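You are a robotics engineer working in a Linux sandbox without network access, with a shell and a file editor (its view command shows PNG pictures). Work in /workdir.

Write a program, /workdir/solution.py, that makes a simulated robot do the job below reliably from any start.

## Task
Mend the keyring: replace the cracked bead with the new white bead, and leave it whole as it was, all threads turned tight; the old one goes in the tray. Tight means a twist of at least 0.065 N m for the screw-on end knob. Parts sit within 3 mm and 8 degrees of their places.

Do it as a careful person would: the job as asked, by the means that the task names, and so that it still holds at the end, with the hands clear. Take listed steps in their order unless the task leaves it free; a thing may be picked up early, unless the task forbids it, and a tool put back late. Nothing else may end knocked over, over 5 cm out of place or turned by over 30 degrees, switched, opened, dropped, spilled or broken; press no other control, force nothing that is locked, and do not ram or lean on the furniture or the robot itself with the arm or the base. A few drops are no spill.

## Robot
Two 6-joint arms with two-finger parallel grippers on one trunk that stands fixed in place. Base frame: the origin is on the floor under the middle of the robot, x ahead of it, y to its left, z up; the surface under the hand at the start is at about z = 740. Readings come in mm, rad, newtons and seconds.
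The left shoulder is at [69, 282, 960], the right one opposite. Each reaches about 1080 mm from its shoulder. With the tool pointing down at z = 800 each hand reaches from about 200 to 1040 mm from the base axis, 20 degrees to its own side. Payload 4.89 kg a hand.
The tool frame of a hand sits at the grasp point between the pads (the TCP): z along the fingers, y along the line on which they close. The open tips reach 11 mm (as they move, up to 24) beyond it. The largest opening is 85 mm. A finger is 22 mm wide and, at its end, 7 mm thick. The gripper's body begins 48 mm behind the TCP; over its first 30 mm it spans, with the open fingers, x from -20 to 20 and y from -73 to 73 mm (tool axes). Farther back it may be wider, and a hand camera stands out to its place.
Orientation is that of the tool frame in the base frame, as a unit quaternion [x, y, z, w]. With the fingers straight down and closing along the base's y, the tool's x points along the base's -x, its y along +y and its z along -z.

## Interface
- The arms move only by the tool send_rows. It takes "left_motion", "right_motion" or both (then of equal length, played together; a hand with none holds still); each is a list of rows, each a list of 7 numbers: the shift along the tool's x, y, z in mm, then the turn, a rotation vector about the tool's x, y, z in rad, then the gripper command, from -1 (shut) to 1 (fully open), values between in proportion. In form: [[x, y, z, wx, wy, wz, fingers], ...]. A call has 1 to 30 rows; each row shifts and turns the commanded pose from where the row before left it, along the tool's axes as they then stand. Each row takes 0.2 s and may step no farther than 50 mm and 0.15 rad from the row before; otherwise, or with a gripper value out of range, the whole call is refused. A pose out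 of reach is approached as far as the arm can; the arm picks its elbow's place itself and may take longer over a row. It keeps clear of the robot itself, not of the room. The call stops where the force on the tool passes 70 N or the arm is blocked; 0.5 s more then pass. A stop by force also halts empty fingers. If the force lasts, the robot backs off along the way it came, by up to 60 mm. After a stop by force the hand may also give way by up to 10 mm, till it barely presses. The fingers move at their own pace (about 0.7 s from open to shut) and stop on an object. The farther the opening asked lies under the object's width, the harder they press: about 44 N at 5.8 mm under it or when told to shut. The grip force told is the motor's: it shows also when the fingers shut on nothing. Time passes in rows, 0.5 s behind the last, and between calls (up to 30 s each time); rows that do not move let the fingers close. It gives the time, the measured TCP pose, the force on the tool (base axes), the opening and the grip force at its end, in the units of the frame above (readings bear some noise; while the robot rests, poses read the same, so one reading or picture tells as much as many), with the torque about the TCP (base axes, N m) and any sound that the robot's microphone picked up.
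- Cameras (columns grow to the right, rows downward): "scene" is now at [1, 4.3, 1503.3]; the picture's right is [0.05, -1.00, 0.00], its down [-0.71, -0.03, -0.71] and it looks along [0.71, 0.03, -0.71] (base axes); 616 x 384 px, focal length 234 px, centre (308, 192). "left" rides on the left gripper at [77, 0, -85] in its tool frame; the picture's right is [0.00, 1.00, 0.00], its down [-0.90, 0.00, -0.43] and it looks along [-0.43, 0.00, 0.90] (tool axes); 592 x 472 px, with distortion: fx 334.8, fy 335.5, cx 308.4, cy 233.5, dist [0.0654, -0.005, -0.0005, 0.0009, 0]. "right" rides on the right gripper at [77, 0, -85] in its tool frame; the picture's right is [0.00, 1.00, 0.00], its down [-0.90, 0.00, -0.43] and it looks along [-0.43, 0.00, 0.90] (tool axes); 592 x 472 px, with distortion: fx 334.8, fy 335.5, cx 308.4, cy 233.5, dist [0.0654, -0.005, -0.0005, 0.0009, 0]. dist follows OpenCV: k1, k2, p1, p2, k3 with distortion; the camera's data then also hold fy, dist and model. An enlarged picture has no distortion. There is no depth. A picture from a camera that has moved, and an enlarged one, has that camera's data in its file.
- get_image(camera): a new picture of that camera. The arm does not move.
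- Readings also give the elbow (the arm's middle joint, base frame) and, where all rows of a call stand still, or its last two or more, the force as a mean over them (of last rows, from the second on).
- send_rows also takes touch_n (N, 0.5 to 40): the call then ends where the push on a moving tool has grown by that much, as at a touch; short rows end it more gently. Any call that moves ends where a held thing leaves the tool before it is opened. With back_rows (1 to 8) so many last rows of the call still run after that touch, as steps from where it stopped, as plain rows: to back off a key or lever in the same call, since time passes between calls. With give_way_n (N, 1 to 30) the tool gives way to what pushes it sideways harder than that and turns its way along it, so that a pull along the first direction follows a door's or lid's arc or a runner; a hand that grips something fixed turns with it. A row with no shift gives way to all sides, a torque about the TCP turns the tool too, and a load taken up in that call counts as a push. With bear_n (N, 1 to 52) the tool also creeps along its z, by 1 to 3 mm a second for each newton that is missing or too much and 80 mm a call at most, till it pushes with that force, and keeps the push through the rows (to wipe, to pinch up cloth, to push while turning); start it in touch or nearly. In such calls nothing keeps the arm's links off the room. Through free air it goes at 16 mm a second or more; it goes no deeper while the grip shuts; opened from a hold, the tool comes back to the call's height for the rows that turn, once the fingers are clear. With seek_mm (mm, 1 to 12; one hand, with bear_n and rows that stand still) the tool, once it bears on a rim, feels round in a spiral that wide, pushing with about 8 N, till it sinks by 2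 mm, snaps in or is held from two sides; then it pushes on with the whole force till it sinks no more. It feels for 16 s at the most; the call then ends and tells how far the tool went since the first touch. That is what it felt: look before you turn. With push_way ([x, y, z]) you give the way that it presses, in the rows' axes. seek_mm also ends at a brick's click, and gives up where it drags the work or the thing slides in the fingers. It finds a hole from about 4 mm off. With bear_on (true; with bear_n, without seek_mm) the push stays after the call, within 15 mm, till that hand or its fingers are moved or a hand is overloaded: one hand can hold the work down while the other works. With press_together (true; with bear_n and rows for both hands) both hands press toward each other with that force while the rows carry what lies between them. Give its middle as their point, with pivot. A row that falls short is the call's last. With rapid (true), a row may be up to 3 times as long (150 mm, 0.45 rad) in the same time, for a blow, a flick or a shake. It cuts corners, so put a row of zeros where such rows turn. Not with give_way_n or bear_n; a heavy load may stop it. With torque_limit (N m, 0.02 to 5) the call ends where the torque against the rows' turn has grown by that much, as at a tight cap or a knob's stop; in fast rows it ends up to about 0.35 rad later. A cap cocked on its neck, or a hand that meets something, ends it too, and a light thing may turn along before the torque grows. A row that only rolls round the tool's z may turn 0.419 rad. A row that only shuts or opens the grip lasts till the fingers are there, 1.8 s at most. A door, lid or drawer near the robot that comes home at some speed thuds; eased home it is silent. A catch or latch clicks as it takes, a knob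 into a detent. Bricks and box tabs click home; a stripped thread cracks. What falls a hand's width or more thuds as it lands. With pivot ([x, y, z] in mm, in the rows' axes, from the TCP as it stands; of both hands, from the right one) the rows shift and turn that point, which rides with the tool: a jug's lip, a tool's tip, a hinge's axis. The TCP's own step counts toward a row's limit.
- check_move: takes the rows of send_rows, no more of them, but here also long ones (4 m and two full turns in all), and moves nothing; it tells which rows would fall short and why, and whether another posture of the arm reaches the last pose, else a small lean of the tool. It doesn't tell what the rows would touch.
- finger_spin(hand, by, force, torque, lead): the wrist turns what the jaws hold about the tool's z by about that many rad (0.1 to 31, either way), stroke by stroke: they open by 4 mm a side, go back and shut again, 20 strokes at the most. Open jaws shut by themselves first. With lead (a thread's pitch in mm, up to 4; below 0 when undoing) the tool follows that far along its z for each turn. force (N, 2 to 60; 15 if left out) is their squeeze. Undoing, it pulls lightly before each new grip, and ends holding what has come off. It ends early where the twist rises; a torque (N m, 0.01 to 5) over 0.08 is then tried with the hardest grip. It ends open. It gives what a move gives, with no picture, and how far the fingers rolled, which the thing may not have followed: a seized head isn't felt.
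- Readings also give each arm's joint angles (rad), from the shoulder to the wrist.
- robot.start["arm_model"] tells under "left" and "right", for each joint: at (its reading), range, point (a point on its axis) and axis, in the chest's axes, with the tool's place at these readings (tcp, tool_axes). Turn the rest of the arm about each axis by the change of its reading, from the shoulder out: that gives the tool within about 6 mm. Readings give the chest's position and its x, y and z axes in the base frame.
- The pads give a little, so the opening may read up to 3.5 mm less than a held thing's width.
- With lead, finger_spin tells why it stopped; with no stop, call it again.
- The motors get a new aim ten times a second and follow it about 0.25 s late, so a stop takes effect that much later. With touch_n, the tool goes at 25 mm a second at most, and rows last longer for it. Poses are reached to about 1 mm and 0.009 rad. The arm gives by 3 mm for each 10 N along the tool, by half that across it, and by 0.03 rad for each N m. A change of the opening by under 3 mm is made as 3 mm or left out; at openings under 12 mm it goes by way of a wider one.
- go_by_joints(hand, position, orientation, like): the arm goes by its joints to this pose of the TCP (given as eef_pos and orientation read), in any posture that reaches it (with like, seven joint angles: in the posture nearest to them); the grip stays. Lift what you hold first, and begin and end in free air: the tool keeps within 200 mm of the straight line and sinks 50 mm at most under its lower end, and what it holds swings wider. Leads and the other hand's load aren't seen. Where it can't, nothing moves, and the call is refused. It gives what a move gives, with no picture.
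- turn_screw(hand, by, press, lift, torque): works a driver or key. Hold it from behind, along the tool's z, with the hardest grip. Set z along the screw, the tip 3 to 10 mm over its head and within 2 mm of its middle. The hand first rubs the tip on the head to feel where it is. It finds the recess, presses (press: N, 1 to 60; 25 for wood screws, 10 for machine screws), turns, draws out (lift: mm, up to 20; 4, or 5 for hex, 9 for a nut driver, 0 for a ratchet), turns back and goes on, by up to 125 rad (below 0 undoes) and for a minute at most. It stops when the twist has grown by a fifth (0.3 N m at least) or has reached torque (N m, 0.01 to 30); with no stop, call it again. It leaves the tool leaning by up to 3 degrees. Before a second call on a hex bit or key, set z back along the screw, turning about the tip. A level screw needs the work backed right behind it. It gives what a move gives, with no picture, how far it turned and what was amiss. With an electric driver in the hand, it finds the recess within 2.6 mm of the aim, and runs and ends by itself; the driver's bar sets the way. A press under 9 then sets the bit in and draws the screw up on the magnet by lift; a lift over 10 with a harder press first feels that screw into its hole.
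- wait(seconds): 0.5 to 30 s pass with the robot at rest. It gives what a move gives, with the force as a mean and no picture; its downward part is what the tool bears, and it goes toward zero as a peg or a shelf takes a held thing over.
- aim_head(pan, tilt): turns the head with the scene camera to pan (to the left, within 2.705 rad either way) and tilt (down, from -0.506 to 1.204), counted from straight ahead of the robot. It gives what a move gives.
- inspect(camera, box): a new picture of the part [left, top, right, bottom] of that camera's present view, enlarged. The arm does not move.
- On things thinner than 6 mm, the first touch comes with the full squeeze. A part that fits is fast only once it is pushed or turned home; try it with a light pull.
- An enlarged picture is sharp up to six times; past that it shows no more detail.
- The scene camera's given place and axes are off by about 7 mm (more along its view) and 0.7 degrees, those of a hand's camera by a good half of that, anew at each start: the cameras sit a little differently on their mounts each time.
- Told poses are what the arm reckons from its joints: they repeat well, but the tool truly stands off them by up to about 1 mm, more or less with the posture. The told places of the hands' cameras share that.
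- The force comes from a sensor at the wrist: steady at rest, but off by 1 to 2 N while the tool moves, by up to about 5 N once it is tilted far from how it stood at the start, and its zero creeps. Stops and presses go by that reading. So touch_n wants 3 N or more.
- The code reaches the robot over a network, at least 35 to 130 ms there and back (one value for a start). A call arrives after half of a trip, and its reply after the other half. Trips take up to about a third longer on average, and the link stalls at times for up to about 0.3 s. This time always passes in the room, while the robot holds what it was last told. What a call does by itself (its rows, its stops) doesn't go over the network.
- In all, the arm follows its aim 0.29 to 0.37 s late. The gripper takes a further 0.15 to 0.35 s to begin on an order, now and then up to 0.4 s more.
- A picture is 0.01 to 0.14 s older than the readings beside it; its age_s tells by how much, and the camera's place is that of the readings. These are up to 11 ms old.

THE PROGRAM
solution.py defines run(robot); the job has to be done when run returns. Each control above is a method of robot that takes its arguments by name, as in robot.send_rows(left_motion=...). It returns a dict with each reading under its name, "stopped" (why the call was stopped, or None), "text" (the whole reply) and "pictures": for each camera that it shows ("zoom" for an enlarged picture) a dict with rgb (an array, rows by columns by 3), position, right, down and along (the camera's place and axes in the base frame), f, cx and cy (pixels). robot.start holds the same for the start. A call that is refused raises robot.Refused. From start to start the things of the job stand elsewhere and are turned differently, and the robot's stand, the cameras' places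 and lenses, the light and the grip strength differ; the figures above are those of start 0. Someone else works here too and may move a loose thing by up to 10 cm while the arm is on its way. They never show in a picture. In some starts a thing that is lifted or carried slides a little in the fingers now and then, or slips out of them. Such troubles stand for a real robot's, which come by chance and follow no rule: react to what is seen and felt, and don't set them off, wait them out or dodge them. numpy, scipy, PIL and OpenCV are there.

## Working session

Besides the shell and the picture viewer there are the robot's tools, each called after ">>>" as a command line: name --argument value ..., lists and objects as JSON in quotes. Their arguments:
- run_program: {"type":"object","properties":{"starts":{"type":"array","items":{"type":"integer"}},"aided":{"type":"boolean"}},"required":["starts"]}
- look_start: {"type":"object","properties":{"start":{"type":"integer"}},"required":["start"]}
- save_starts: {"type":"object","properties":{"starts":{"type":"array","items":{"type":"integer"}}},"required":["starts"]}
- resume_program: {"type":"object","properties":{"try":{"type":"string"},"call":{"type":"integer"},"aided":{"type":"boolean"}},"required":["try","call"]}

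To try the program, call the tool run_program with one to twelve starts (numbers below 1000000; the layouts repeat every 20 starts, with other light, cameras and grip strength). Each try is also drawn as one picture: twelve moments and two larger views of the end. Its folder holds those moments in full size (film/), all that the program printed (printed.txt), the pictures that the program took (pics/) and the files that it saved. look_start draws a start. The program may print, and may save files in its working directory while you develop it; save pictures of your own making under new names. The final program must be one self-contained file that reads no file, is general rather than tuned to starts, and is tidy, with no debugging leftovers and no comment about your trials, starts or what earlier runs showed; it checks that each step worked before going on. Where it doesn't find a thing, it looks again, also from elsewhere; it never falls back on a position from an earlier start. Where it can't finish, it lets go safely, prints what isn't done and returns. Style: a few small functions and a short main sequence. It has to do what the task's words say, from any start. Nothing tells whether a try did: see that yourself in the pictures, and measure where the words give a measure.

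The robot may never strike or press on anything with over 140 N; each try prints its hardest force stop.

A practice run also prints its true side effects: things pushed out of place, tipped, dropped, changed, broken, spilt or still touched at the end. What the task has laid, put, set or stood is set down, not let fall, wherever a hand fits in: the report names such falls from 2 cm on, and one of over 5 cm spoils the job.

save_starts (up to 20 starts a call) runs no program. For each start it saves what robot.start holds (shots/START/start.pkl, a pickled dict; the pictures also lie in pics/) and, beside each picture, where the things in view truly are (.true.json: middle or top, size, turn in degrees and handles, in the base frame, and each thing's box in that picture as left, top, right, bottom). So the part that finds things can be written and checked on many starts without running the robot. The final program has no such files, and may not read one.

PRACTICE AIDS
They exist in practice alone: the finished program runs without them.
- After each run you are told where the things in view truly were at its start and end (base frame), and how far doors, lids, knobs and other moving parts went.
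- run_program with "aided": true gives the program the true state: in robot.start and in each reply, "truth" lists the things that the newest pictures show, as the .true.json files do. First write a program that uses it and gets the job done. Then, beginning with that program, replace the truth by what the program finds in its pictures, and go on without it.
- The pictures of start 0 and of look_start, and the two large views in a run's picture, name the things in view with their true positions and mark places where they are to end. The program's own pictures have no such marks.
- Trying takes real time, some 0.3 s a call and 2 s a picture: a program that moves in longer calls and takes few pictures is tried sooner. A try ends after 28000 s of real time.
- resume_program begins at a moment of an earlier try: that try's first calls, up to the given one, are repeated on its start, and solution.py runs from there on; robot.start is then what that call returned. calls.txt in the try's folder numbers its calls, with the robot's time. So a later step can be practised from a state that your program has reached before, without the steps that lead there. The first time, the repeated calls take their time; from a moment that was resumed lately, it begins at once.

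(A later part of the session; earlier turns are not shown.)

View /workdir/pics/sc.png

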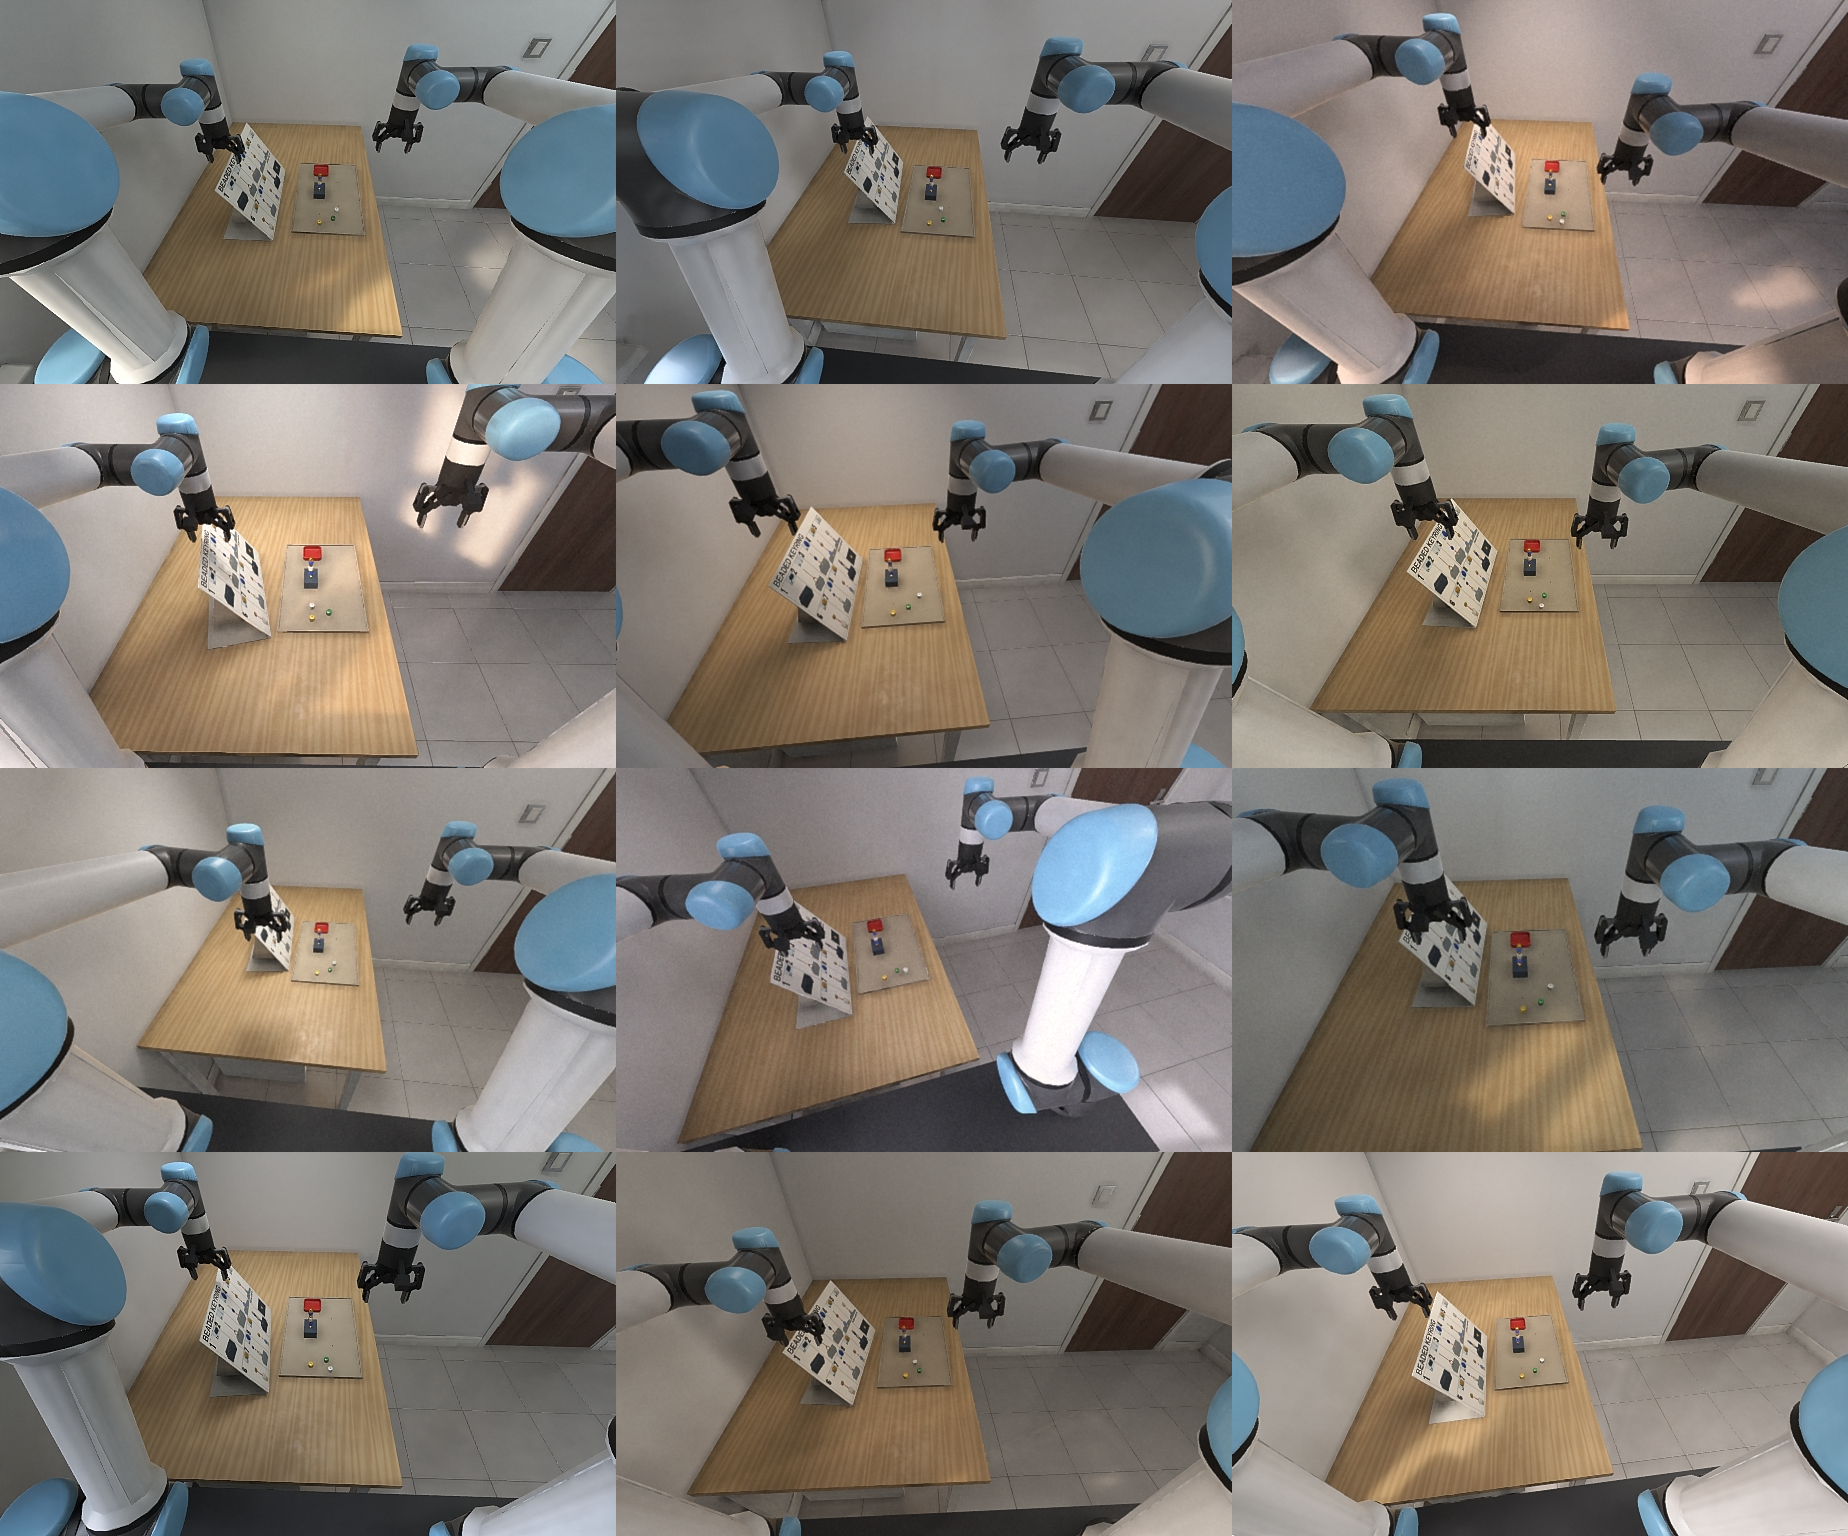

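```bash
cd /workdir; mkdir -p dev; cat > dev/base.py <<'EOF'
import numpy as np, cv2, pickle
from scipy.spatial.transform import Rotation as Rot
DOWN = np.diag([-1.0, 1.0, -1.0])
def yawed(yaw, tilt=0.0):
    return Rot.from_euler('z', yaw).as_matrix() @ Rot.from_euler('y', -tilt).as_matrix() @ DOWN
class Arm:
    def __init__(s, robot, hand):
        s.robot, s.hand = robot, hand
        s.take(robot.start); s.p, s.R = s.pos.copy(), s.rot.copy(); s.g = min(1.0, s.gap/42.5-1)
    def take(s, r):
        s.r = r; h = s.hand
        s.pos = np.array(r[h+'_eef_pos'], float); s.rot = Rot.from_quat(r[h+'_orientation']).as_matrix()
        s.gap = r[h+'_finger_gap']; s.force = np.array(r[h+'_force'], float)
        return r
    def sync(s): s.p, s.R = s.pos.copy(), s.rot.copy()
    def rows(s, p, R, step, turn=0.14):
        rv = Rot.from_matrix(s.R.T @ R).as_rotvec(); d = np.asarray(p, float) - s.p
        n = max(1, int(np.ceil(max(np.linalg.norm(d)/step, np.linalg.norm(rv)/turn))))
        return [[*((s.R @ Rot.from_rotvec(rv*i/n).as_matrix()).T @ d/n), *(rv/n), s.g] for i in range(n)]
    def send(s, rows, **k):
        for i in range(0, len(rows), 30):
            r = s.take(s.robot.send_rows(**{s.hand+'_motion': [[float(v) for v in x] for x in rows[i:i+30]]}, **k))
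            if r['stopped']: break
        return r
    def go(s, p, R=None, step=40, **k):
        R = s.R if R is None else R
        r = s.send(s.rows(p, R, step), **k)
        s.p, s.R = np.array(p, float), R
        if r['stopped']: print('STOP', r['stopped']); s.sync()
        return r
    def grip(s, mm, n=1):
        s.g = max(-1, min(1, mm/42.5-1)); return s.send([[0]*6+[s.g]]*n)
    def say(s, m=''):
        print(m, 't', s.r['t'], 'cmd', s.p.round(2), 'pos', s.pos, 'rot', np.degrees(Rot.from_matrix(s.rot@s.R.T).as_rotvec()).round(2), 'F', s.force, 'T', s.r[s.hand+'_torque'], 'gap', s.gap, s.r[s.hand+'_grasp_force'], list(s.r.get('pictures', {})))
def truth(r, name):
    t = r['truth']; t = t['things'] if isinstance(t, dict) and 'things' in t else t
    return [x for x in t if x['name'] == name and 'centre' in x]
def proj(pic, P):
    d = np.asarray(P, float) - pic['position']
    z = d @ pic['along']; x, y = d @ pic['right']/z, d @ pic['down']/z
    if pic.get('dist') is not None:
        k1,k2,p1,p2,k3 = pic['dist']; r2 = x*x+y*y; g = 1+k1*r2+k2*r2*r2
        x, y = x*g+2*p1*x*y+p2*(r2+2*x*x), y*g+p1*(r2+2*y*y)+2*p2*x*y
    return np.stack([pic['cx']+pic['f']*x, pic['cy']+pic.get('fy', pic['f'])*y], -1)
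def zoom(robot, cam, pic, P, half):
    u, v = proj(pic, P)
    return robot.inspect(camera=cam, box=[int(u-half), int(v-half), int(u+half), int(v+half)])
EOF
cat > dev/e1.py <<'EOF'
def run(robot):
    print(str(robot.start['truth'])[:600])
    a = Arm(robot, 'right')
    r = robot.inspect(camera='scene', box=[280,150,380,245]); print(r['text']); print({k:(v if k!='rgb' else v.shape) for k,v in r['pictures']['zoom'].items()})
    H = np.array([752., 2, 0])
    r = a.go(H+[0,0,900], DOWN); a.say('above'); print(r['text'])
    r = robot.get_image(camera='right'); print(r['text']); pic = r['pictures']['right']
    r = zoom(robot, 'right', pic, H+[0,0,830], 90); print({k:(v if k!='rgb' else v.shape) for k,v in r['pictures']['zoom'].items()})
    a.go(H+[0,-100,930], yawed(np.pi/2, 0.6)); a.say('side')
    pic = robot.get_image(camera='right')['pictures']['right']
    zoom(robot, 'right', pic, [800,250,870], 110)
    zoom(robot, 'right', pic, [600,250,870], 110)
    a.go(H+[0,-40,870], yawed(np.pi/2, 0.7)); a.say('side')
    pic = robot.get_image(camera='right')['pictures']['right']
    zoom(robot, 'right', pic, H+[0,0,840], 80)
    zoom(robot, 'right', pic, H+[0,0,795], 80)
    a.go(H+[-100,-75,900], DOWN)
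    a.go([647,-73,790], DOWN)
    pic = robot.get_image(camera='right')['pictures']['right']
    zoom(robot, 'right', pic, [647,-73,756], 50)
EOF
cat dev/base.py dev/e1.py > solution.py
```

```text
(no output)
```

>>> run_program --starts '[0]' --aided true

```text
start 0: the program ran to its end; ended at 14 s after 16 calls; force stops 0; side effects: none; picture: runs/002_start0/film.png
truly, at the start (base frame, mm): keyring bar middle [752.0, 2.0, 805.0], turned 0.0 degrees; large blue bicone middle [752.0, 2.0, 792.0], turned 0.0 degrees; gold rondelle middle [752.0, 2.0, 805.0], turned 0.0 degrees; white bead middle [647.0, -73.0, 756.0], turned -19.0 degrees; gold rondelle middle [752.0, 2.0, 830.0], turned 0.0 degrees; large blue bicone middle [752.0, 2.0, 843.0], turned 0.0 degrees; screw-on end knob middle [752.0, 2.0, 858.0], turned 0.0 degrees; cracked bead middle [752.0, 2.0, 817.0], turned 0.0 degrees; tray top [902.0, -3.0, 752.0], turned 0.0 degrees; keyring leaflet middle [698.0, 271.0, 873.0], turned 1.0 degrees; green bead middle [602.0, -58.0, 756.0], turned 0.0 degrees; mending board middle [752.0, -38.0, 747.0], turned 0.0 degrees; slotted keyring holder middle [752.0, 2.0, 764.0], turned 0.0 degrees; yellow bead middle [577.0, -3.0, 756.0], turned 0.0 degrees; tray middle [902.0, -3.0, 758.0], turned 0.0 degrees
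truly, at the end (base frame, mm): keyring bar middle [752.0, 2.0, 805.0], turned 0.0 degrees; large blue bicone middle [752.0, 2.0, 792.0], turned 0.0 degrees; gold rondelle middle [752.0, 2.0, 805.0], turned 0.0 degrees; white bead middle [647.0, -73.0, 756.0], turned -19.0 degrees; cracked bead middle [752.0, 2.0, 817.0], turned 0.0 degrees; tray top [902.0, -3.0, 752.0], turned 0.0 degrees; green bead middle [602.0, -58.0, 756.0], turned 0.0 degrees; yellow bead middle [577.0, -3.0, 756.0], turned 0.0 degrees; mending board middle [752.0, -38.0, 747.0], turned 0.0 degrees; slotted keyring holder middle [752.0, 2.0, 764.0], turned 0.0 degrees; keyring leaflet middle [698.0, 271.0, 873.0], turned 1.0 degrees; tray middle [902.0, -3.0, 758.0], turned 0.0 degrees
[{'name': 'keyring bar', 'centre': [752.0, 2.0, 805.0], 'size': [29.0, 14.0, 106.0], 'yaw': 0.0, 'tilt': 0, 'foot_top_z': [752.0, 858.0]}, {'name': 'large blue bicone', 'centre': [752.0, 2.0, 792.0], 'size': [18.0, 18.0, 18.0], 'yaw': 0.0, 'tilt': 0, 'foot_top_z': [783.0, 801.0]}, {'name': 'gold rondelle', 'centre': [752.0, 2.0, 805.0], 'size': [14.0, 14.0, 8.0], 'yaw': 0.0, 'tilt': 0, 'foot_top_z': [801.0, 809.0]}, {'name': 'white bead', 'centre': [647.0, -73.0, 756.0], 'size': [19.0, 19.0, 17.0], 'yaw': -19.0, 'tilt': 0, 'foot_top_z': [748.0, 765.0]}, {'name': 'gold rondelle', 'centre': [752
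4.04 times; it has an f, cx and cy of its own
{'position': array([1.0000e+00, 4.3000e+00, 1.5033e+03]), 'right': array([ 0.0489, -0.9988,  0.    ]), 'down': array([-0.7066, -0.0346, -0.7068]), 'along': array([ 0.7059,  0.0346, -0.7074]), 'f': 946.5, 'cx': 219.1, 'cy': 169.8, 'age_s': 0.099, 'rgb': (384, 616, 3)}
above t 3.2 cmd [752.   2. 900.] pos [751.9   1.4 900.9] rot [0. 0. 0.] F [ 0.  -0.1 -0.7] T [-0.01, 0.0, -0.01] gap 85.3 0.0 []
t: 3.2
left_eef_pos: [609.8, 323.3, 1029.6]
left_orientation: [0.0, 1.0, 0.0, 0.001]
left_force: [0.1, -0.5, 0.2]
left_torque: [0.07, 0.01, 0.0]
left_finger_gap: 85.3
left_grasp_force: 0.2
left_joint angles: [-0.068, 0.154, 0.0, 1.698, 1.854, 1.571, -0.068]
left_elbow: [124.9, 417.1, 1379.9]
right_eef_pos: [751.9, 1.4, 900.9]
right_orientation: [0.0, 1.0, 0.0, 0.0]
right_force: [0.0, -0.1, -0.7]
right_torque: [-0.01, 0.0, -0.01]
right_finger_gap: 85.3
right_grasp_force: 0.0
right_joint angles: [0.38, 0.85, 0.0, 0.972, 1.822, 1.571, 0.38]
right_elbow: [353.9, -295.1, 1239.9]
right joints allow a turn about the tool's z of: [2.618, -3.316]
chest position: [0.1, 0.1, 960.1]
chest axes: [[1.0, 0.0, 0.0], [0.0, 1.0, 0.0], [0.0, 0.0, 1.0]]
head pan, tilt: [0.049, 0.785]
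taken
{'position': array([674.6,   1.7, 986.2]), 'right': array([ 7.e-04,  1.e+00, -4.e-04]), 'down': array([ 9.032e-01, -5.000e-04,  4.292e-01]), 'along': array([ 4.292e-01, -7.000e-04, -9.032e-01]), 'f': 891.8, 'cx': 294.4, 'cy': 226.1, 'age_s': 0.082, 'rgb': (476, 592, 3)}
side t 7.3 cmd [752. -98. 930.] pos [752.2 -97.4 929.9] rot [ 0.08  0.1  -0.05] F [-2.1  1.4 -0.6] T [-0.1, -0.23, -0.2] gap 85.3 0.0 []
side t 8.8 cmd [752. -38. 870.] pos [751.6 -37.1 870. ] rot [0.02 0.23 0.08] F [-2.3  1.6 -1. ] T [-0.05, -0.24, -0.25] gap 85.3 0.1 []
```

```bash
cd /workdir; ls -R runs/002_start0; cat runs/002_start0/calls.txt | cut -c1-200; cat > dev/mont.py <<'EOF'
import sys,cv2,numpy as np,os
out=sys.argv[1]; n=int(sys.argv[2]); fs=sys.argv[3:]
sc=float(os.environ.get('SC',1))
ims=[]
for f in fs:
    i=cv2.imread(f); i=cv2.resize(i,None,fx=sc,fy=sc,interpolation=cv2.INTER_AREA); cv2.putText(i,'/'.join(f.split('/')[-3::2]),(3,14),0,0.45,(0,255,255),1); ims.append(i)
h=max(i.shape[0] for i in ims); w=max(i.shape[1] for i in ims)
M=np.zeros((h*((len(ims)+n-1)//n),w*n,3),np.uint8)
for k,i in enumerate(ims): M[k//n*h:k//n*h+i.shape[0],k%n*w:k%n*w+i.shape[1]]=i
cv2.imwrite(out,M)
EOF
python3 dev/mont.py pics/m.png 3 runs/002_start0/pics/*.png
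```

```text
runs/002_start0:
calls.txt
film
film.png
pics
printed.txt
solution.py

runs/002_start0/film:
00_0s.png
01_0s.png
02_7s.png
03_7s.png
04_7s.png
05_7s.png
06_12s.png
07_12s.png
08_12s.png
09_12s.png
10_14s.png
11_14s.png

runs/002_start0/pics:
000_left.json
000_left.png
000_right.json
000_right.png
000_scene.json
000_scene.png
001_zoom.json
001_zoom.png
003_right.json
003_right.png
004_zoom.json
004_zoom.png
007_right.json
007_right.png
008_zoom.json
008_zoom.png
009_zoom.json
009_zoom.png
011_right.json
011_right.png
012_zoom.json
012_zoom.png
013_zoom.json
013_zoom.png
017_right.json
017_right.png
018_zoom.json
018_zoom.png
1 0.1 s inspect
2 3.2 s send_rows
3 3.3 s get_image
4 3.4 s inspect
5 7.3 s send_rows
6 7.3 s get_image
7 7.4 s inspect
8 7.5 s inspect
9 8.8 s send_rows
10 8.9 s get_image
11 9.0 s inspect
12 9.0 s inspect
13 12.4 s send_rows
14 13.7 s send_rows
15 13.8 s get_image
16 13.8 s inspect
```

View /workdir/pics/m.png

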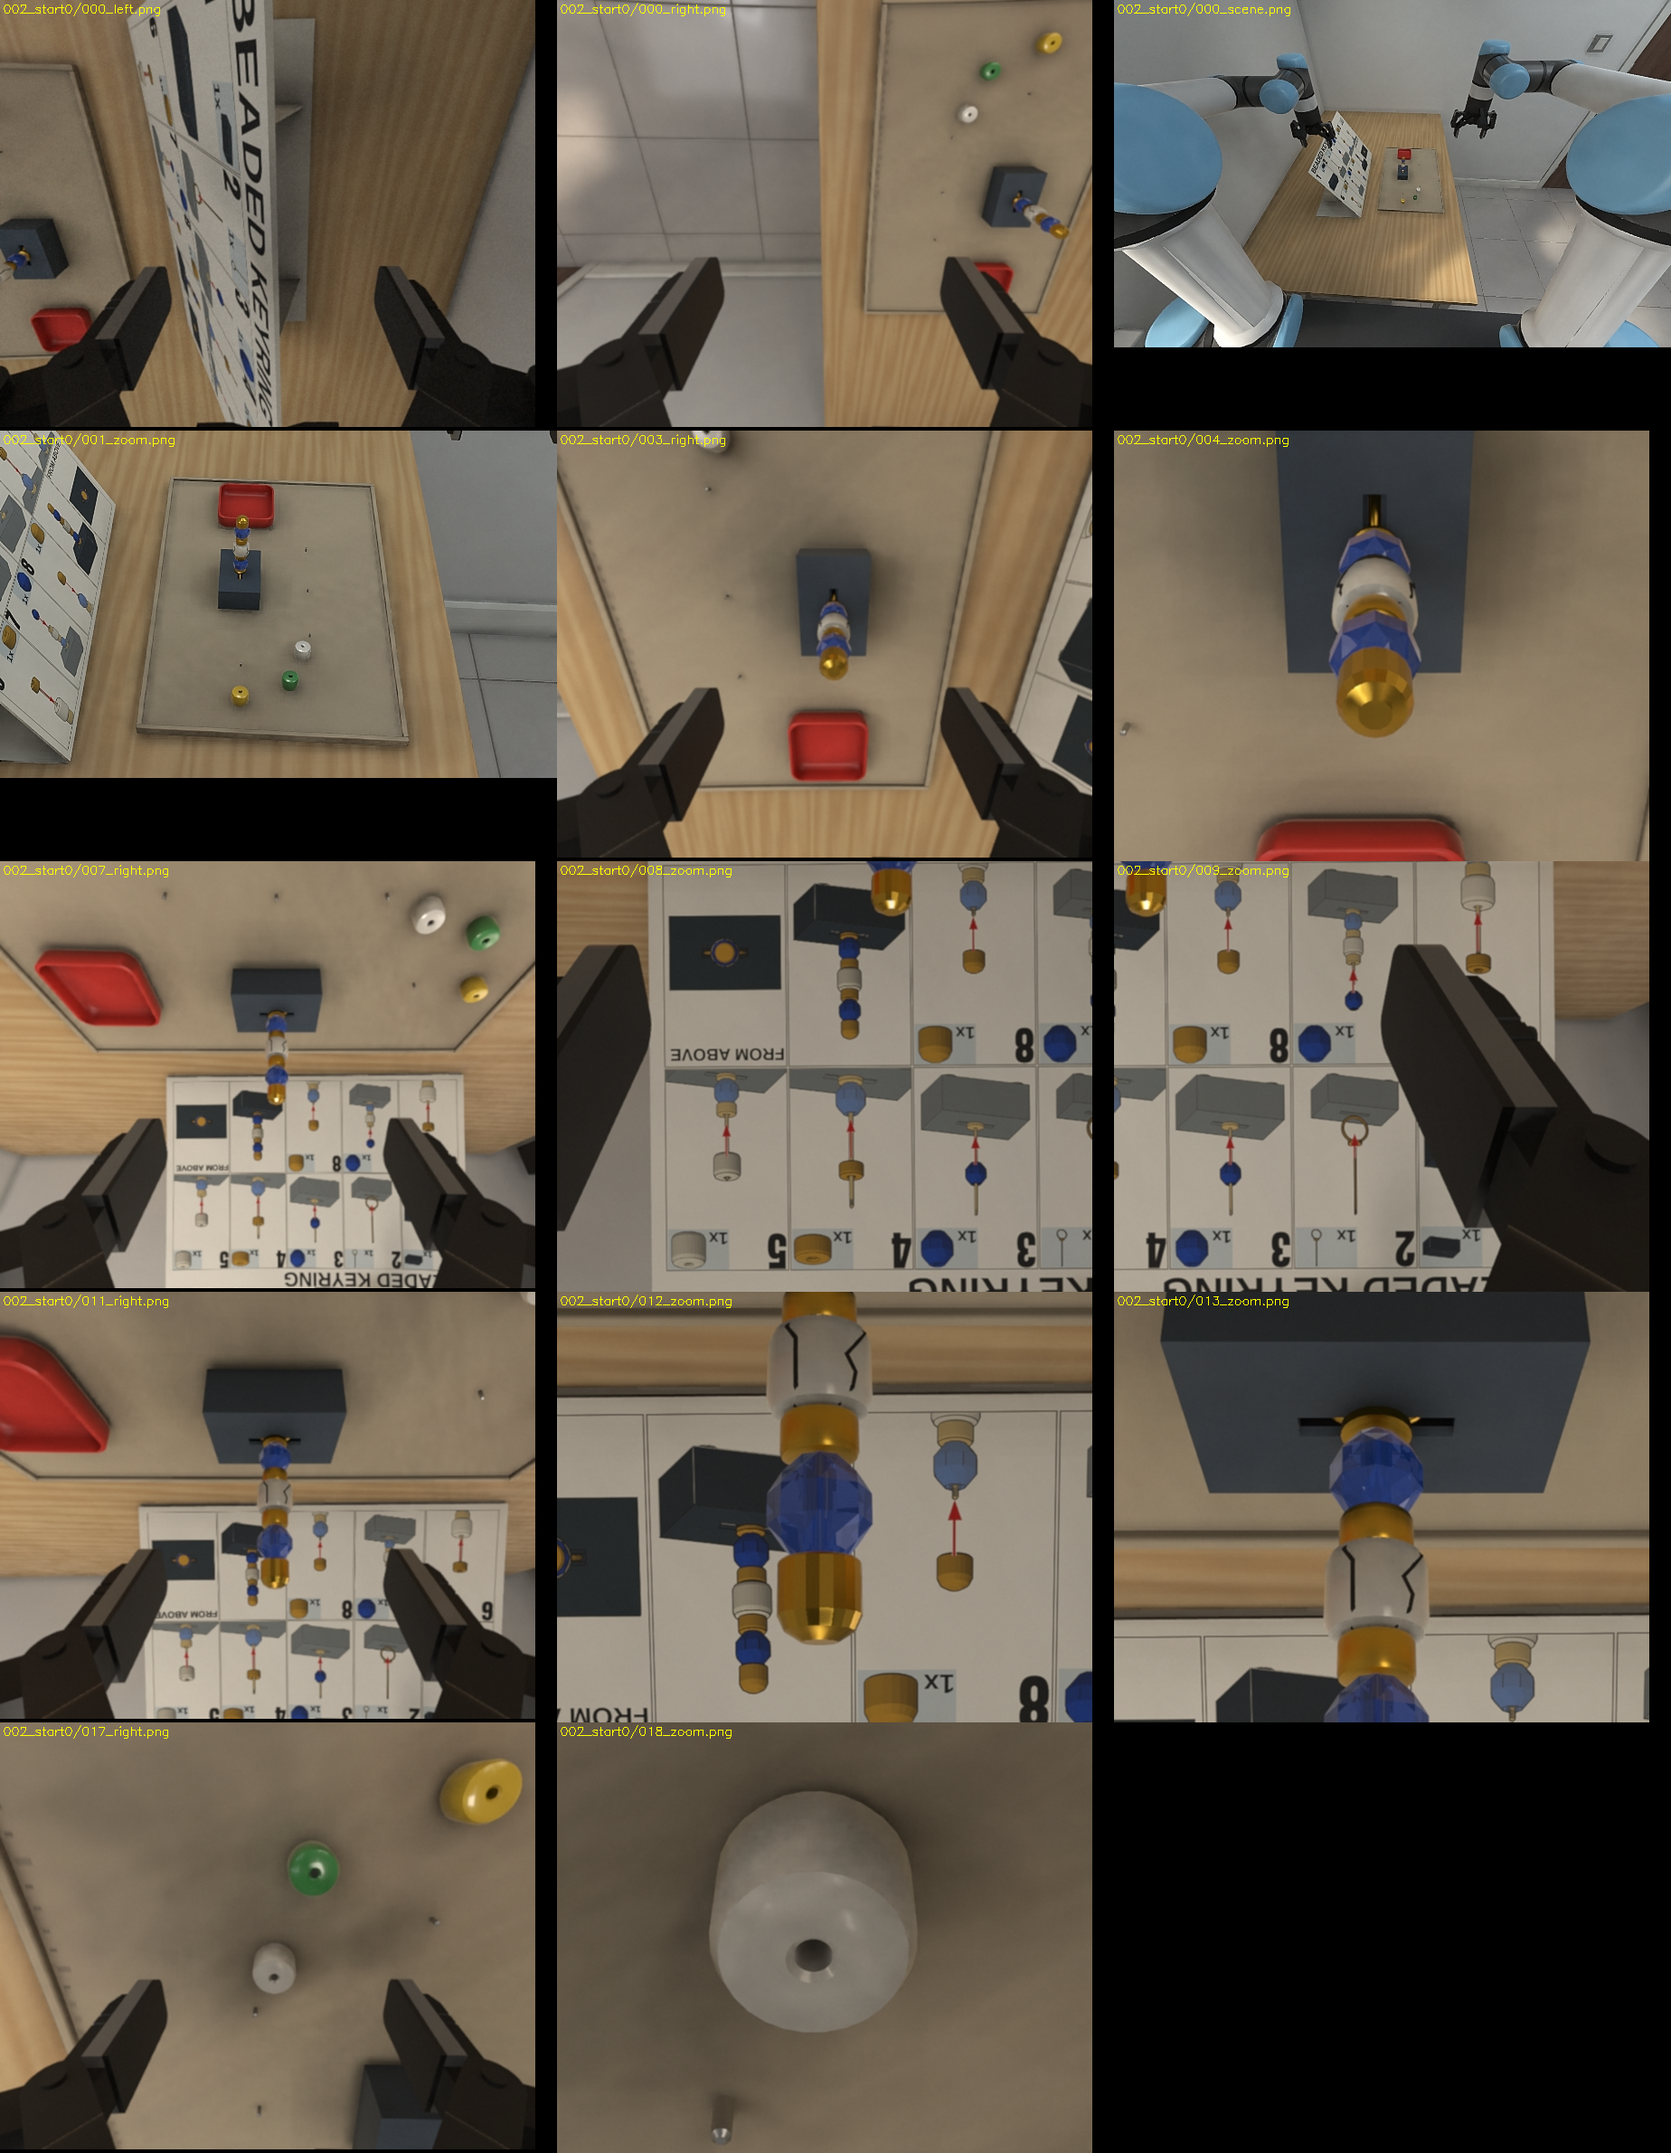

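```bash
cd /workdir; cat > dev/e2.py <<'EOF'
def tr(r):
    for t in r['truth']:
        if 'centre' in t and t['name'][:4] not in ('mend','gree','yell','tray') and 'leaf' not in t['name']: print('     ', t['name'], t['centre'], t['yaw'], t['tilt'], t['foot_top_z'])
def look(robot, a, half=70):
    r = robot.inspect(camera=a.hand, box=[308-half, 290-half, 308+half, 290+half]); tr(r)
def run(robot):
    a = Arm(robot, 'right')
    H = np.array([752., 2, 0])
    a.g = -1
    a.go(H+[0,0,920], DOWN); a.say('above')
    a.go(H+[0,0,896]); a.say('above')
    robot.get_image(camera='right'); look(robot, a)
    r = a.go(H+[0,0,884], step=0.5, touch_n=3); a.say('touch'); print(r['text'][:300])
    a.go(H+[0,0,896]); a.say('above')
    a.grip(26); a.say('open')
    a.go(H+[0,0,878], step=5); a.say('down')
    look(robot, a)
    a.grip(12); a.say('grip')
    look(robot, a)
    r = a.take(robot.finger_spin(hand='right', by=-31, force=15, lead=-0.5)); print(r['text']); a.say('spin')
    look(robot, a)
EOF
cat dev/base.py dev/e2.py > solution.py
```

```text
(no output)
```

>>> run_program --starts '[0]' --aided true

```text
start 0: the program ran to its end; ended at 24 s after 13 calls; force stops 0; side effects: bc end is still touched; picture: runs/003_start0/film.png
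truly, at the start (base frame, mm): keyring bar middle [752.0, 2.0, 805.0], turned 0.0 degrees; large blue bicone middle [752.0, 2.0, 792.0], turned 0.0 degrees; gold rondelle middle [752.0, 2.0, 805.0], turned 0.0 degrees; white bead middle [647.0, -73.0, 756.0], turned -19.0 degrees; gold rondelle middle [752.0, 2.0, 830.0], turned 0.0 degrees; large blue bicone middle [752.0, 2.0, 843.0], turned 0.0 degrees; screw-on end knob middle [752.0, 2.0, 858.0], turned 0.0 degrees; cracked bead middle [752.0, 2.0, 817.0], turned 0.0 degrees; tray top [902.0, -3.0, 752.0], turned 0.0 degrees; keyring leaflet middle [698.0, 271.0, 873.0], turned 1.0 degrees; green bead middle [602.0, -58.0, 756.0], turned 0.0 degrees; mending board middle [752.0, -38.0, 747.0], turned 0.0 degrees; slotted keyring holder middle [752.0, 2.0, 764.0], turned 0.0 degrees; yellow bead middle [577.0, -3.0, 756.0], turned 0.0 degrees; tray middle [902.0, -3.0, 758.0], turned 0.0 degrees
truly, at the end (base frame, mm): keyring bar middle [752.0, 2.0, 810.0], turned 2.0 degrees; large blue bicone middle [752.0, 2.0, 797.0], turned 2.0 degrees; gold rondelle middle [752.0, 2.0, 810.0], turned 2.0 degrees; white bead middle [647.0, -73.0, 756.0], turned -19.0 degrees; gold rondelle middle [752.0, 2.0, 835.0], turned 2.0 degrees; large blue bicone middle [752.0, 2.0, 848.0], turned 3.0 degrees; screw-on end knob middle [752.0, 2.0, 863.0], turned 170.0 degrees; cracked bead middle [752.0, 2.0, 822.0], turned 2.0 degrees; tray top [902.0, -3.0, 752.0], turned 0.0 degrees; slotted keyring holder middle [752.0, 2.0, 764.0], turned 0.0 degrees; mending board middle [752.0, -38.0, 747.0], turned 0.0 degrees; tray middle [902.0, -3.0, 758.0], turned 0.0 degrees; green bead middle [602.0, -58.0, 756.0], turned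 0.0 degrees; keyring leaflet middle [698.0, 271.0, 873.0], turned 1.0 degrees
.0]
      large blue bicone [752.0, 2.0, 843.0] 0.0 0 [834.0, 852.0]
      screw-on end knob [752.0, 2.0, 858.0] 0.0 0 [852.0, 865.0]
      cracked bead [752.0, 2.0, 817.0] 0.0 0 [809.0, 826.0]
      slotted keyring holder [752.0, 2.0, 764.0] 0.0 0 [748.0, 780.0]
grip t 14.3 cmd [752.   2. 878.] pos [751.9   2.  878. ] rot [ 0.    0.11 -0.  ] F [0.6 0.5 0.1] T [-0.06, 0.1, -0.02] gap 14.0 11.6 []
      keyring bar [752.0, 2.0, 805.0] 0.0 0 [752.0, 858.0]
      large blue bicone [752.0, 2.0, 792.0] 0.0 0 [783.0, 801.0]
      gold rondelle [752.0, 2.0, 805.0] 0.0 0 [801.0, 809.0]
      white bead [647.0, -73.0, 756.0] -19.0 0 [748.0, 765.0]
      gold rondelle [752.0, 2.0, 830.0] 0.0 0 [826.0, 834.0]
      large blue bicone [752.0, 2.0, 843.0] 0.0 0 [834.0, 852.0]
      screw-on end knob [752.0, 2.0, 858.0] 0.0 0 [852.0, 865.0]
      cracked bead [752.0, 2.0, 817.0] 0.0 0 [809.0, 826.0]
      slotted keyring holder [752.0, 2.0, 764.0] 0.0 0 [748.0, 780.0]
t: 23.4
left_eef_pos: [609.8, 323.4, 1029.6]
left_orientation: [0.0, 1.0, 0.0, 0.001]
left_force: [0.0, -0.4, 0.6]
left_torque: [0.07, 0.01, 0.0]
left_finger_gap: 85.3
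left_grasp_force: 0.2
left_joint angles: [-0.068, 0.154, 0.0, 1.698, 1.854, 1.571, -0.068]
left_elbow: [124.9, 417.1, 1379.9]
right_eef_pos: [752.0, 2.4, 883.3]
right_orientation: [0.996, -0.089, 0.0, -0.001]
right_force: [0.1, 0.0, -1.7]
right_torque: [0.0, 0.03, 0.0]
right_finger_gap: 14.0
right_grasp_force: 43.7
right_joint angles: [0.382, 0.864, 0.0, 0.993, 1.859, 1.571, -2.583]
right_elbow: [357.0, -293.0, 1236.2]
chest position: [0.1, 0.1, 960.1]
chest axes: [[1.0, 0.0, 0.0], [0.0, 1.0, 0.0], [0.0, 0.0, 1.0]]
head pan, tilt: [0.049, 0.785]
fingers rolled: -2.967
strokes: 2
stopped: it has come off its thread and is still held
spin t 23.4 cmd [752.   2. 878.] pos [752.    2.4 883.3] rot [ 1.8000e-01 -2.0000e-02  1.6979e+02] F [ 0.1  0.  -1.7] T [0.0, 0.03, 0.0] gap 14.0 43.7 []
      keyring bar [752.0, 2.0, 810.0] 2.0 0 [757.0, 863.0]
      large blue bicone [752.0, 2.0, 797.0] 2.0 0 [788.0, 806.0]
      gold rondelle [752.0, 2.0, 810.0] 2.0 0 [806.0, 814.0]
      white bead [647.0, -73.0, 756.0] -19.0 0 [748.0, 765.0]
      gold rondelle [752.0, 2.0, 835.0] 2.0 0 [831.0, 839.0]
      large blue bicone [752.0, 2.0, 848.0] 3.0 0 [839.0, 857.0]
      screw-on end knob [752.0, 2.0, 863.0] 170.0 0 [857.0, 870.0]
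      cracked bead [752.0, 2.0, 822.0] 2.0 0 [814.0, 831.0]
      slotted keyring holder [752.0, 2.0, 764.0] 0.0 0 [748.0, 780.0]
```

```bash
cd /workdir; d=$(ls -d runs/* | tail -1); cat $d/printed.txt; python3 dev/mont.py pics/m.png 3 $(ls $d/pics/*.png | tail -n +4)
```

```text
above t 3.1 cmd [752.   2. 920.] pos [752.1   1.7 920.7] rot [-0.11  0.11  0.  ] F [-0.1 -1.  -1. ] T [0.14, 0.0, -0.01] gap 0.0 23.7 []
above t 4.8 cmd [752.   2. 896.] pos [751.9   2.8 896.1] rot [-0.11  0.23  0.  ] F [ 0.5  0.3 -0.8] T [-0.05, 0.07, -0.02] gap 0.0 24.0 []
      keyring bar [752.0, 2.0, 805.0] 0.0 0 [752.0, 858.0]
      large blue bicone [752.0, 2.0, 792.0] 0.0 0 [783.0, 801.0]
      gold rondelle [752.0, 2.0, 805.0] 0.0 0 [801.0, 809.0]
      white bead [647.0, -73.0, 756.0] -19.0 0 [748.0, 765.0]
      gold rondelle [752.0, 2.0, 830.0] 0.0 0 [826.0, 834.0]
      large blue bicone [752.0, 2.0, 843.0] 0.0 0 [834.0, 852.0]
      screw-on end knob [752.0, 2.0, 858.0] 0.0 0 [852.0, 865.0]
      cracked bead [752.0, 2.0, 817.0] 0.0 0 [809.0, 826.0]
      slotted keyring holder [752.0, 2.0, 764.0] 0.0 0 [748.0, 780.0]
STOP stopped in row 18 (right hand): the force on the tool changed by as much as was asked; the commanded pose now lies on the row's line, as far along as the tool got
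touch t 9.1 cmd [752.2   2.8 888.5] pos [752.2   2.8 888.5] rot [0. 0. 0.] F [-1.1  0.9  1. ] T [-0.13, -0.13, -0.01] gap 0.0 23.6 []
t: 9.1
left_eef_pos: [609.8, 323.4, 1029.7]
left_orientation: [0.0, 1.0, 0.0, 0.001]
left_force: [0.1, 0.1, 0.4]
left_torque: [-0.01, 0.03, 0.0]
left_finger_gap: 85.3
left_grasp_force: 0.1
left_joint angles: [-0.068, 0.154, 0.0, 1.698, 1.854, 1.571, -0.068]
left_elbow: [124.9, 417.1, 1379.9]
right_e
above t 10.0 cmd [752.   2. 896.] pos [751.9   1.7 895.7] rot [ 0.    0.11 -0.  ] F [-0.4 -0.3 -0.8] T [0.05, -0.04, 0.0] gap 0.0 23.7 []
open t 11.4 cmd [752.   2. 896.] pos [751.9   1.7 895.8] rot [ 0.    0.11 -0.  ] F [-0.5  0.1 -0.8] T [-0.01, -0.05, 0.0] gap 25.9 0.0 []
down t 12.9 cmd [752.   2. 878.] pos [751.9   1.9 877.9] rot [ 0.    0.11 -0.  ] F [0.6 0.2 0.4] T [-0.04, 0.08, -0.01] gap 25.9 0.0 []
      keyring bar [752.0, 2.0, 805.0] 0.0 0 [752.0, 858.0]
      large blue bicone [752.0, 2.0, 792.0] 0.0 0 [783.0, 801.0]
      gold rondelle [752.0, 2.0, 805.0] 0.0 0 [801.0, 809.0]
      white bead [647.0, -73.0, 756.0] -19.0 0 [748.0, 765.0]
      gold rondelle [752.0, 2.0, 830.0] 0.0 0 [826.0, 834.0]
      large blue bicone [752.0, 2.0, 843.0] 0.0 0 [834.0, 852.0]
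      screw-on end knob [752.0, 2.0, 858.0] 0.0 0 [852.0, 865.0]
      cracked bead [752.0, 2.0, 817.0] 0.0 0 [809.0, 826.0]
      slotted keyring holder [752.0, 2.0, 764.0] 0.0 0 [748.0, 780.0]
grip t 14.3 cmd [752.   2. 878.] pos [751.9   2.  878. ] rot [ 0.    0.11 -0.  ] F [0.6 0.5 0.1] T [-0.06, 0.1, -0.02] gap 14.0 11.6 []
      keyring bar [752.0, 2.0, 805.0] 0.0 0 [752.0, 858.0]
      large blue bicone [752.0, 2.0, 792.0] 0.0 0 [783.0, 801.0]
      gold rondelle [752.0, 2.0, 805.0] 0.0 0 [801.0, 809.0]
      white bead [647.0, -73.0, 756.0] -19.0 0 [748.0, 765.0]
      gold rondelle [752.0, 2.0, 830.0] 0.0 0 [826.0, 834.0]
      large blue bicone [752.0, 2.0, 843.0] 0.0 0 [834.0, 852.0]
      screw-on end knob [752.0, 2.0, 858.0] 0.0 0 [852.0, 865.0]
      cracked bead [752.0, 2.0, 817.0] 0.0 0 [809.0, 826.0]
      slotted keyring holder [752.0, 2.0, 764.0] 0.0 0 [748.0, 780.0]
t: 23.4
left_eef_pos: [609.8, 323.4, 1029.6]
left_orientation: [0.0, 1.0, 0.0, 0.001]
left_force: [0.0, -0.4, 0.6]
left_torque: [0.07, 0.01, 0.0]
left_finger_gap: 85.3
left_grasp_force: 0.2
left_joint angles: [-0.068, 0.154, 0.0, 1.698, 1.854, 1.571, -0.068]
left_elbow: [124.9, 417.1, 1379.9]
right_eef_pos: [752.0, 2.4, 883.3]
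right_orientation: [0.996, -0.089, 0.0, -0.001]
right_force: [0.1, 0.0, -1.7]
right_torque: [0.0, 0.03, 0.0]
right_finger_gap: 14.0
right_grasp_force: 43.7
right_joint angles: [0.382, 0.864, 0.0, 0.993, 1.859, 1.571, -2.583]
right_elbow: [357.0, -293.0, 1236.2]
chest position: [0.1, 0.1, 960.1]
chest axes: [[1.0, 0.0, 0.0], [0.0, 1.0, 0.0], [0.0, 0.0, 1.0]]
head pan, tilt: [0.049, 0.785]
fingers rolled: -2.967
strokes: 2
stopped: it has come off its thread and is still held
spin t 23.4 cmd [752.   2. 878.] pos [752.    2.4 883.3] rot [ 1.8000e-01 -2.0000e-02  1.6979e+02] F [ 0.1  0.  -1.7] T [0.0, 0.03, 0.0] gap 14.0 43.7 []
      keyring bar [752.0, 2.0, 810.0] 2.0 0 [757.0, 863.0]
      large blue bicone [752.0, 2.0, 797.0] 2.0 0 [788.0, 806.0]
      gold rondelle [752.0, 2.0, 810.0] 2.0 0 [806.0, 814.0]
      white bead [647.0, -73.0, 756.0] -19.0 0 [748.0, 765.0]
      gold rondelle [752.0, 2.0, 835.0] 2.0 0 [831.0, 839.0]
      large blue bicone [752.0, 2.0, 848.0] 3.0 0 [839.0, 857.0]
      screw-on end knob [752.0, 2.0, 863.0] 170.0 0 [857.0, 870.0]
      cracked bead [752.0, 2.0, 822.0] 2.0 0 [814.0, 831.0]
      slotted keyring holder [752.0, 2.0, 764.0] 0.0 0 [748.0, 780.0]
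```

View /workdir/pics/m.png

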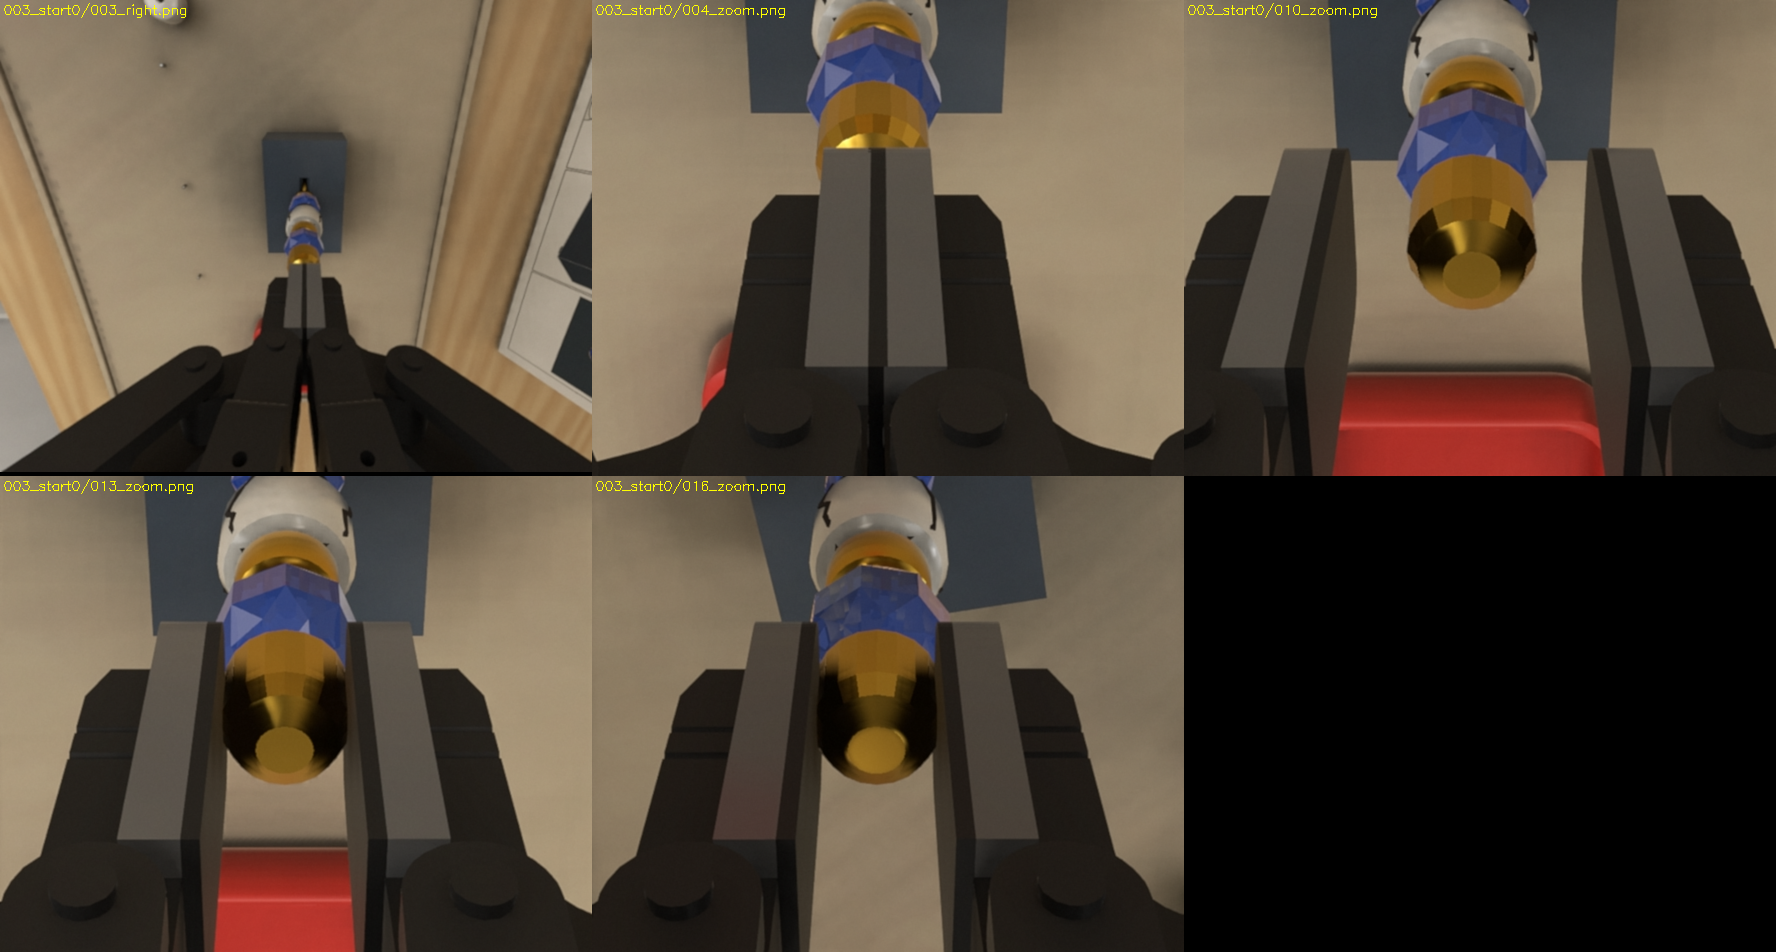

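```bash
cd /workdir; cat >> dev/base.py <<'EOF'
def tr(r, names=('screw','keyring bar')):
    print('     ', [(t['name'][:9], t['centre'], t['yaw'], t['tilt']) for t in r['truth'] if 'centre' in t and t['name'].startswith(names)])
def look(robot, a, half=70, **k):
    r = robot.inspect(camera=a.hand, box=[308-half, 275-half, 308+half, 275+half]); tr(r, **k); return r
def roll(a, ang, dz=0.0, rate=0.4, **k):
    n = int(np.ceil(abs(ang)/rate))
    r = a.send([[0,0,-dz/n,0,0,-ang/n,a.g]]*n, **k)
    a.p = a.p+[0,0,dz]; a.R = a.R @ Rot.from_rotvec([0,0,-ang]).as_matrix()
    if r['stopped']: print('STOP', r['stopped'][:90]); a.sync()
    return r
def extra(r):
    return [l for l in r['text'].split('\n') if not l.startswith(('left','right','chest','head','t:'))]
EOF
cat > dev/e3.py <<'EOF'
def run(robot):
    a = Arm(robot, 'right')
    H = np.array([752., 2, 0])
    a.g = 24/42.5-1
    a.go(H+[0,0,920], DOWN)
    roll(a, -np.pi/2)
    a.go(H+[0,0,878], step=10); a.say('down')
    for i in range(16):
        a.grip(7); a.say('grip')
        if i == 0:
            for j in range(5):
                roll(a, 0.04); a.say('r')
            roll(a, np.pi-0.2, 0.0); a.say('rolled')
        else:
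            roll(a, np.pi, 0.0); a.say('rolled')
        if i % 2:
            a.go(a.p+[0,0,5], step=3)
            r = look(robot, a)
            if truth(r, 'keyring bar')[0]['centre'][2] < 807: break
            a.go(a.p-[0,0,4.6], step=3)
        a.grip(24); roll(a, -np.pi)
    a.go(a.p+[0,0,10], step=3); look(robot, a)
    a.go(a.p+[0,0,10], step=3); look(robot, a)
EOF
cat dev/base.py dev/e3.py > solution.py
```

```text
(no output)
```

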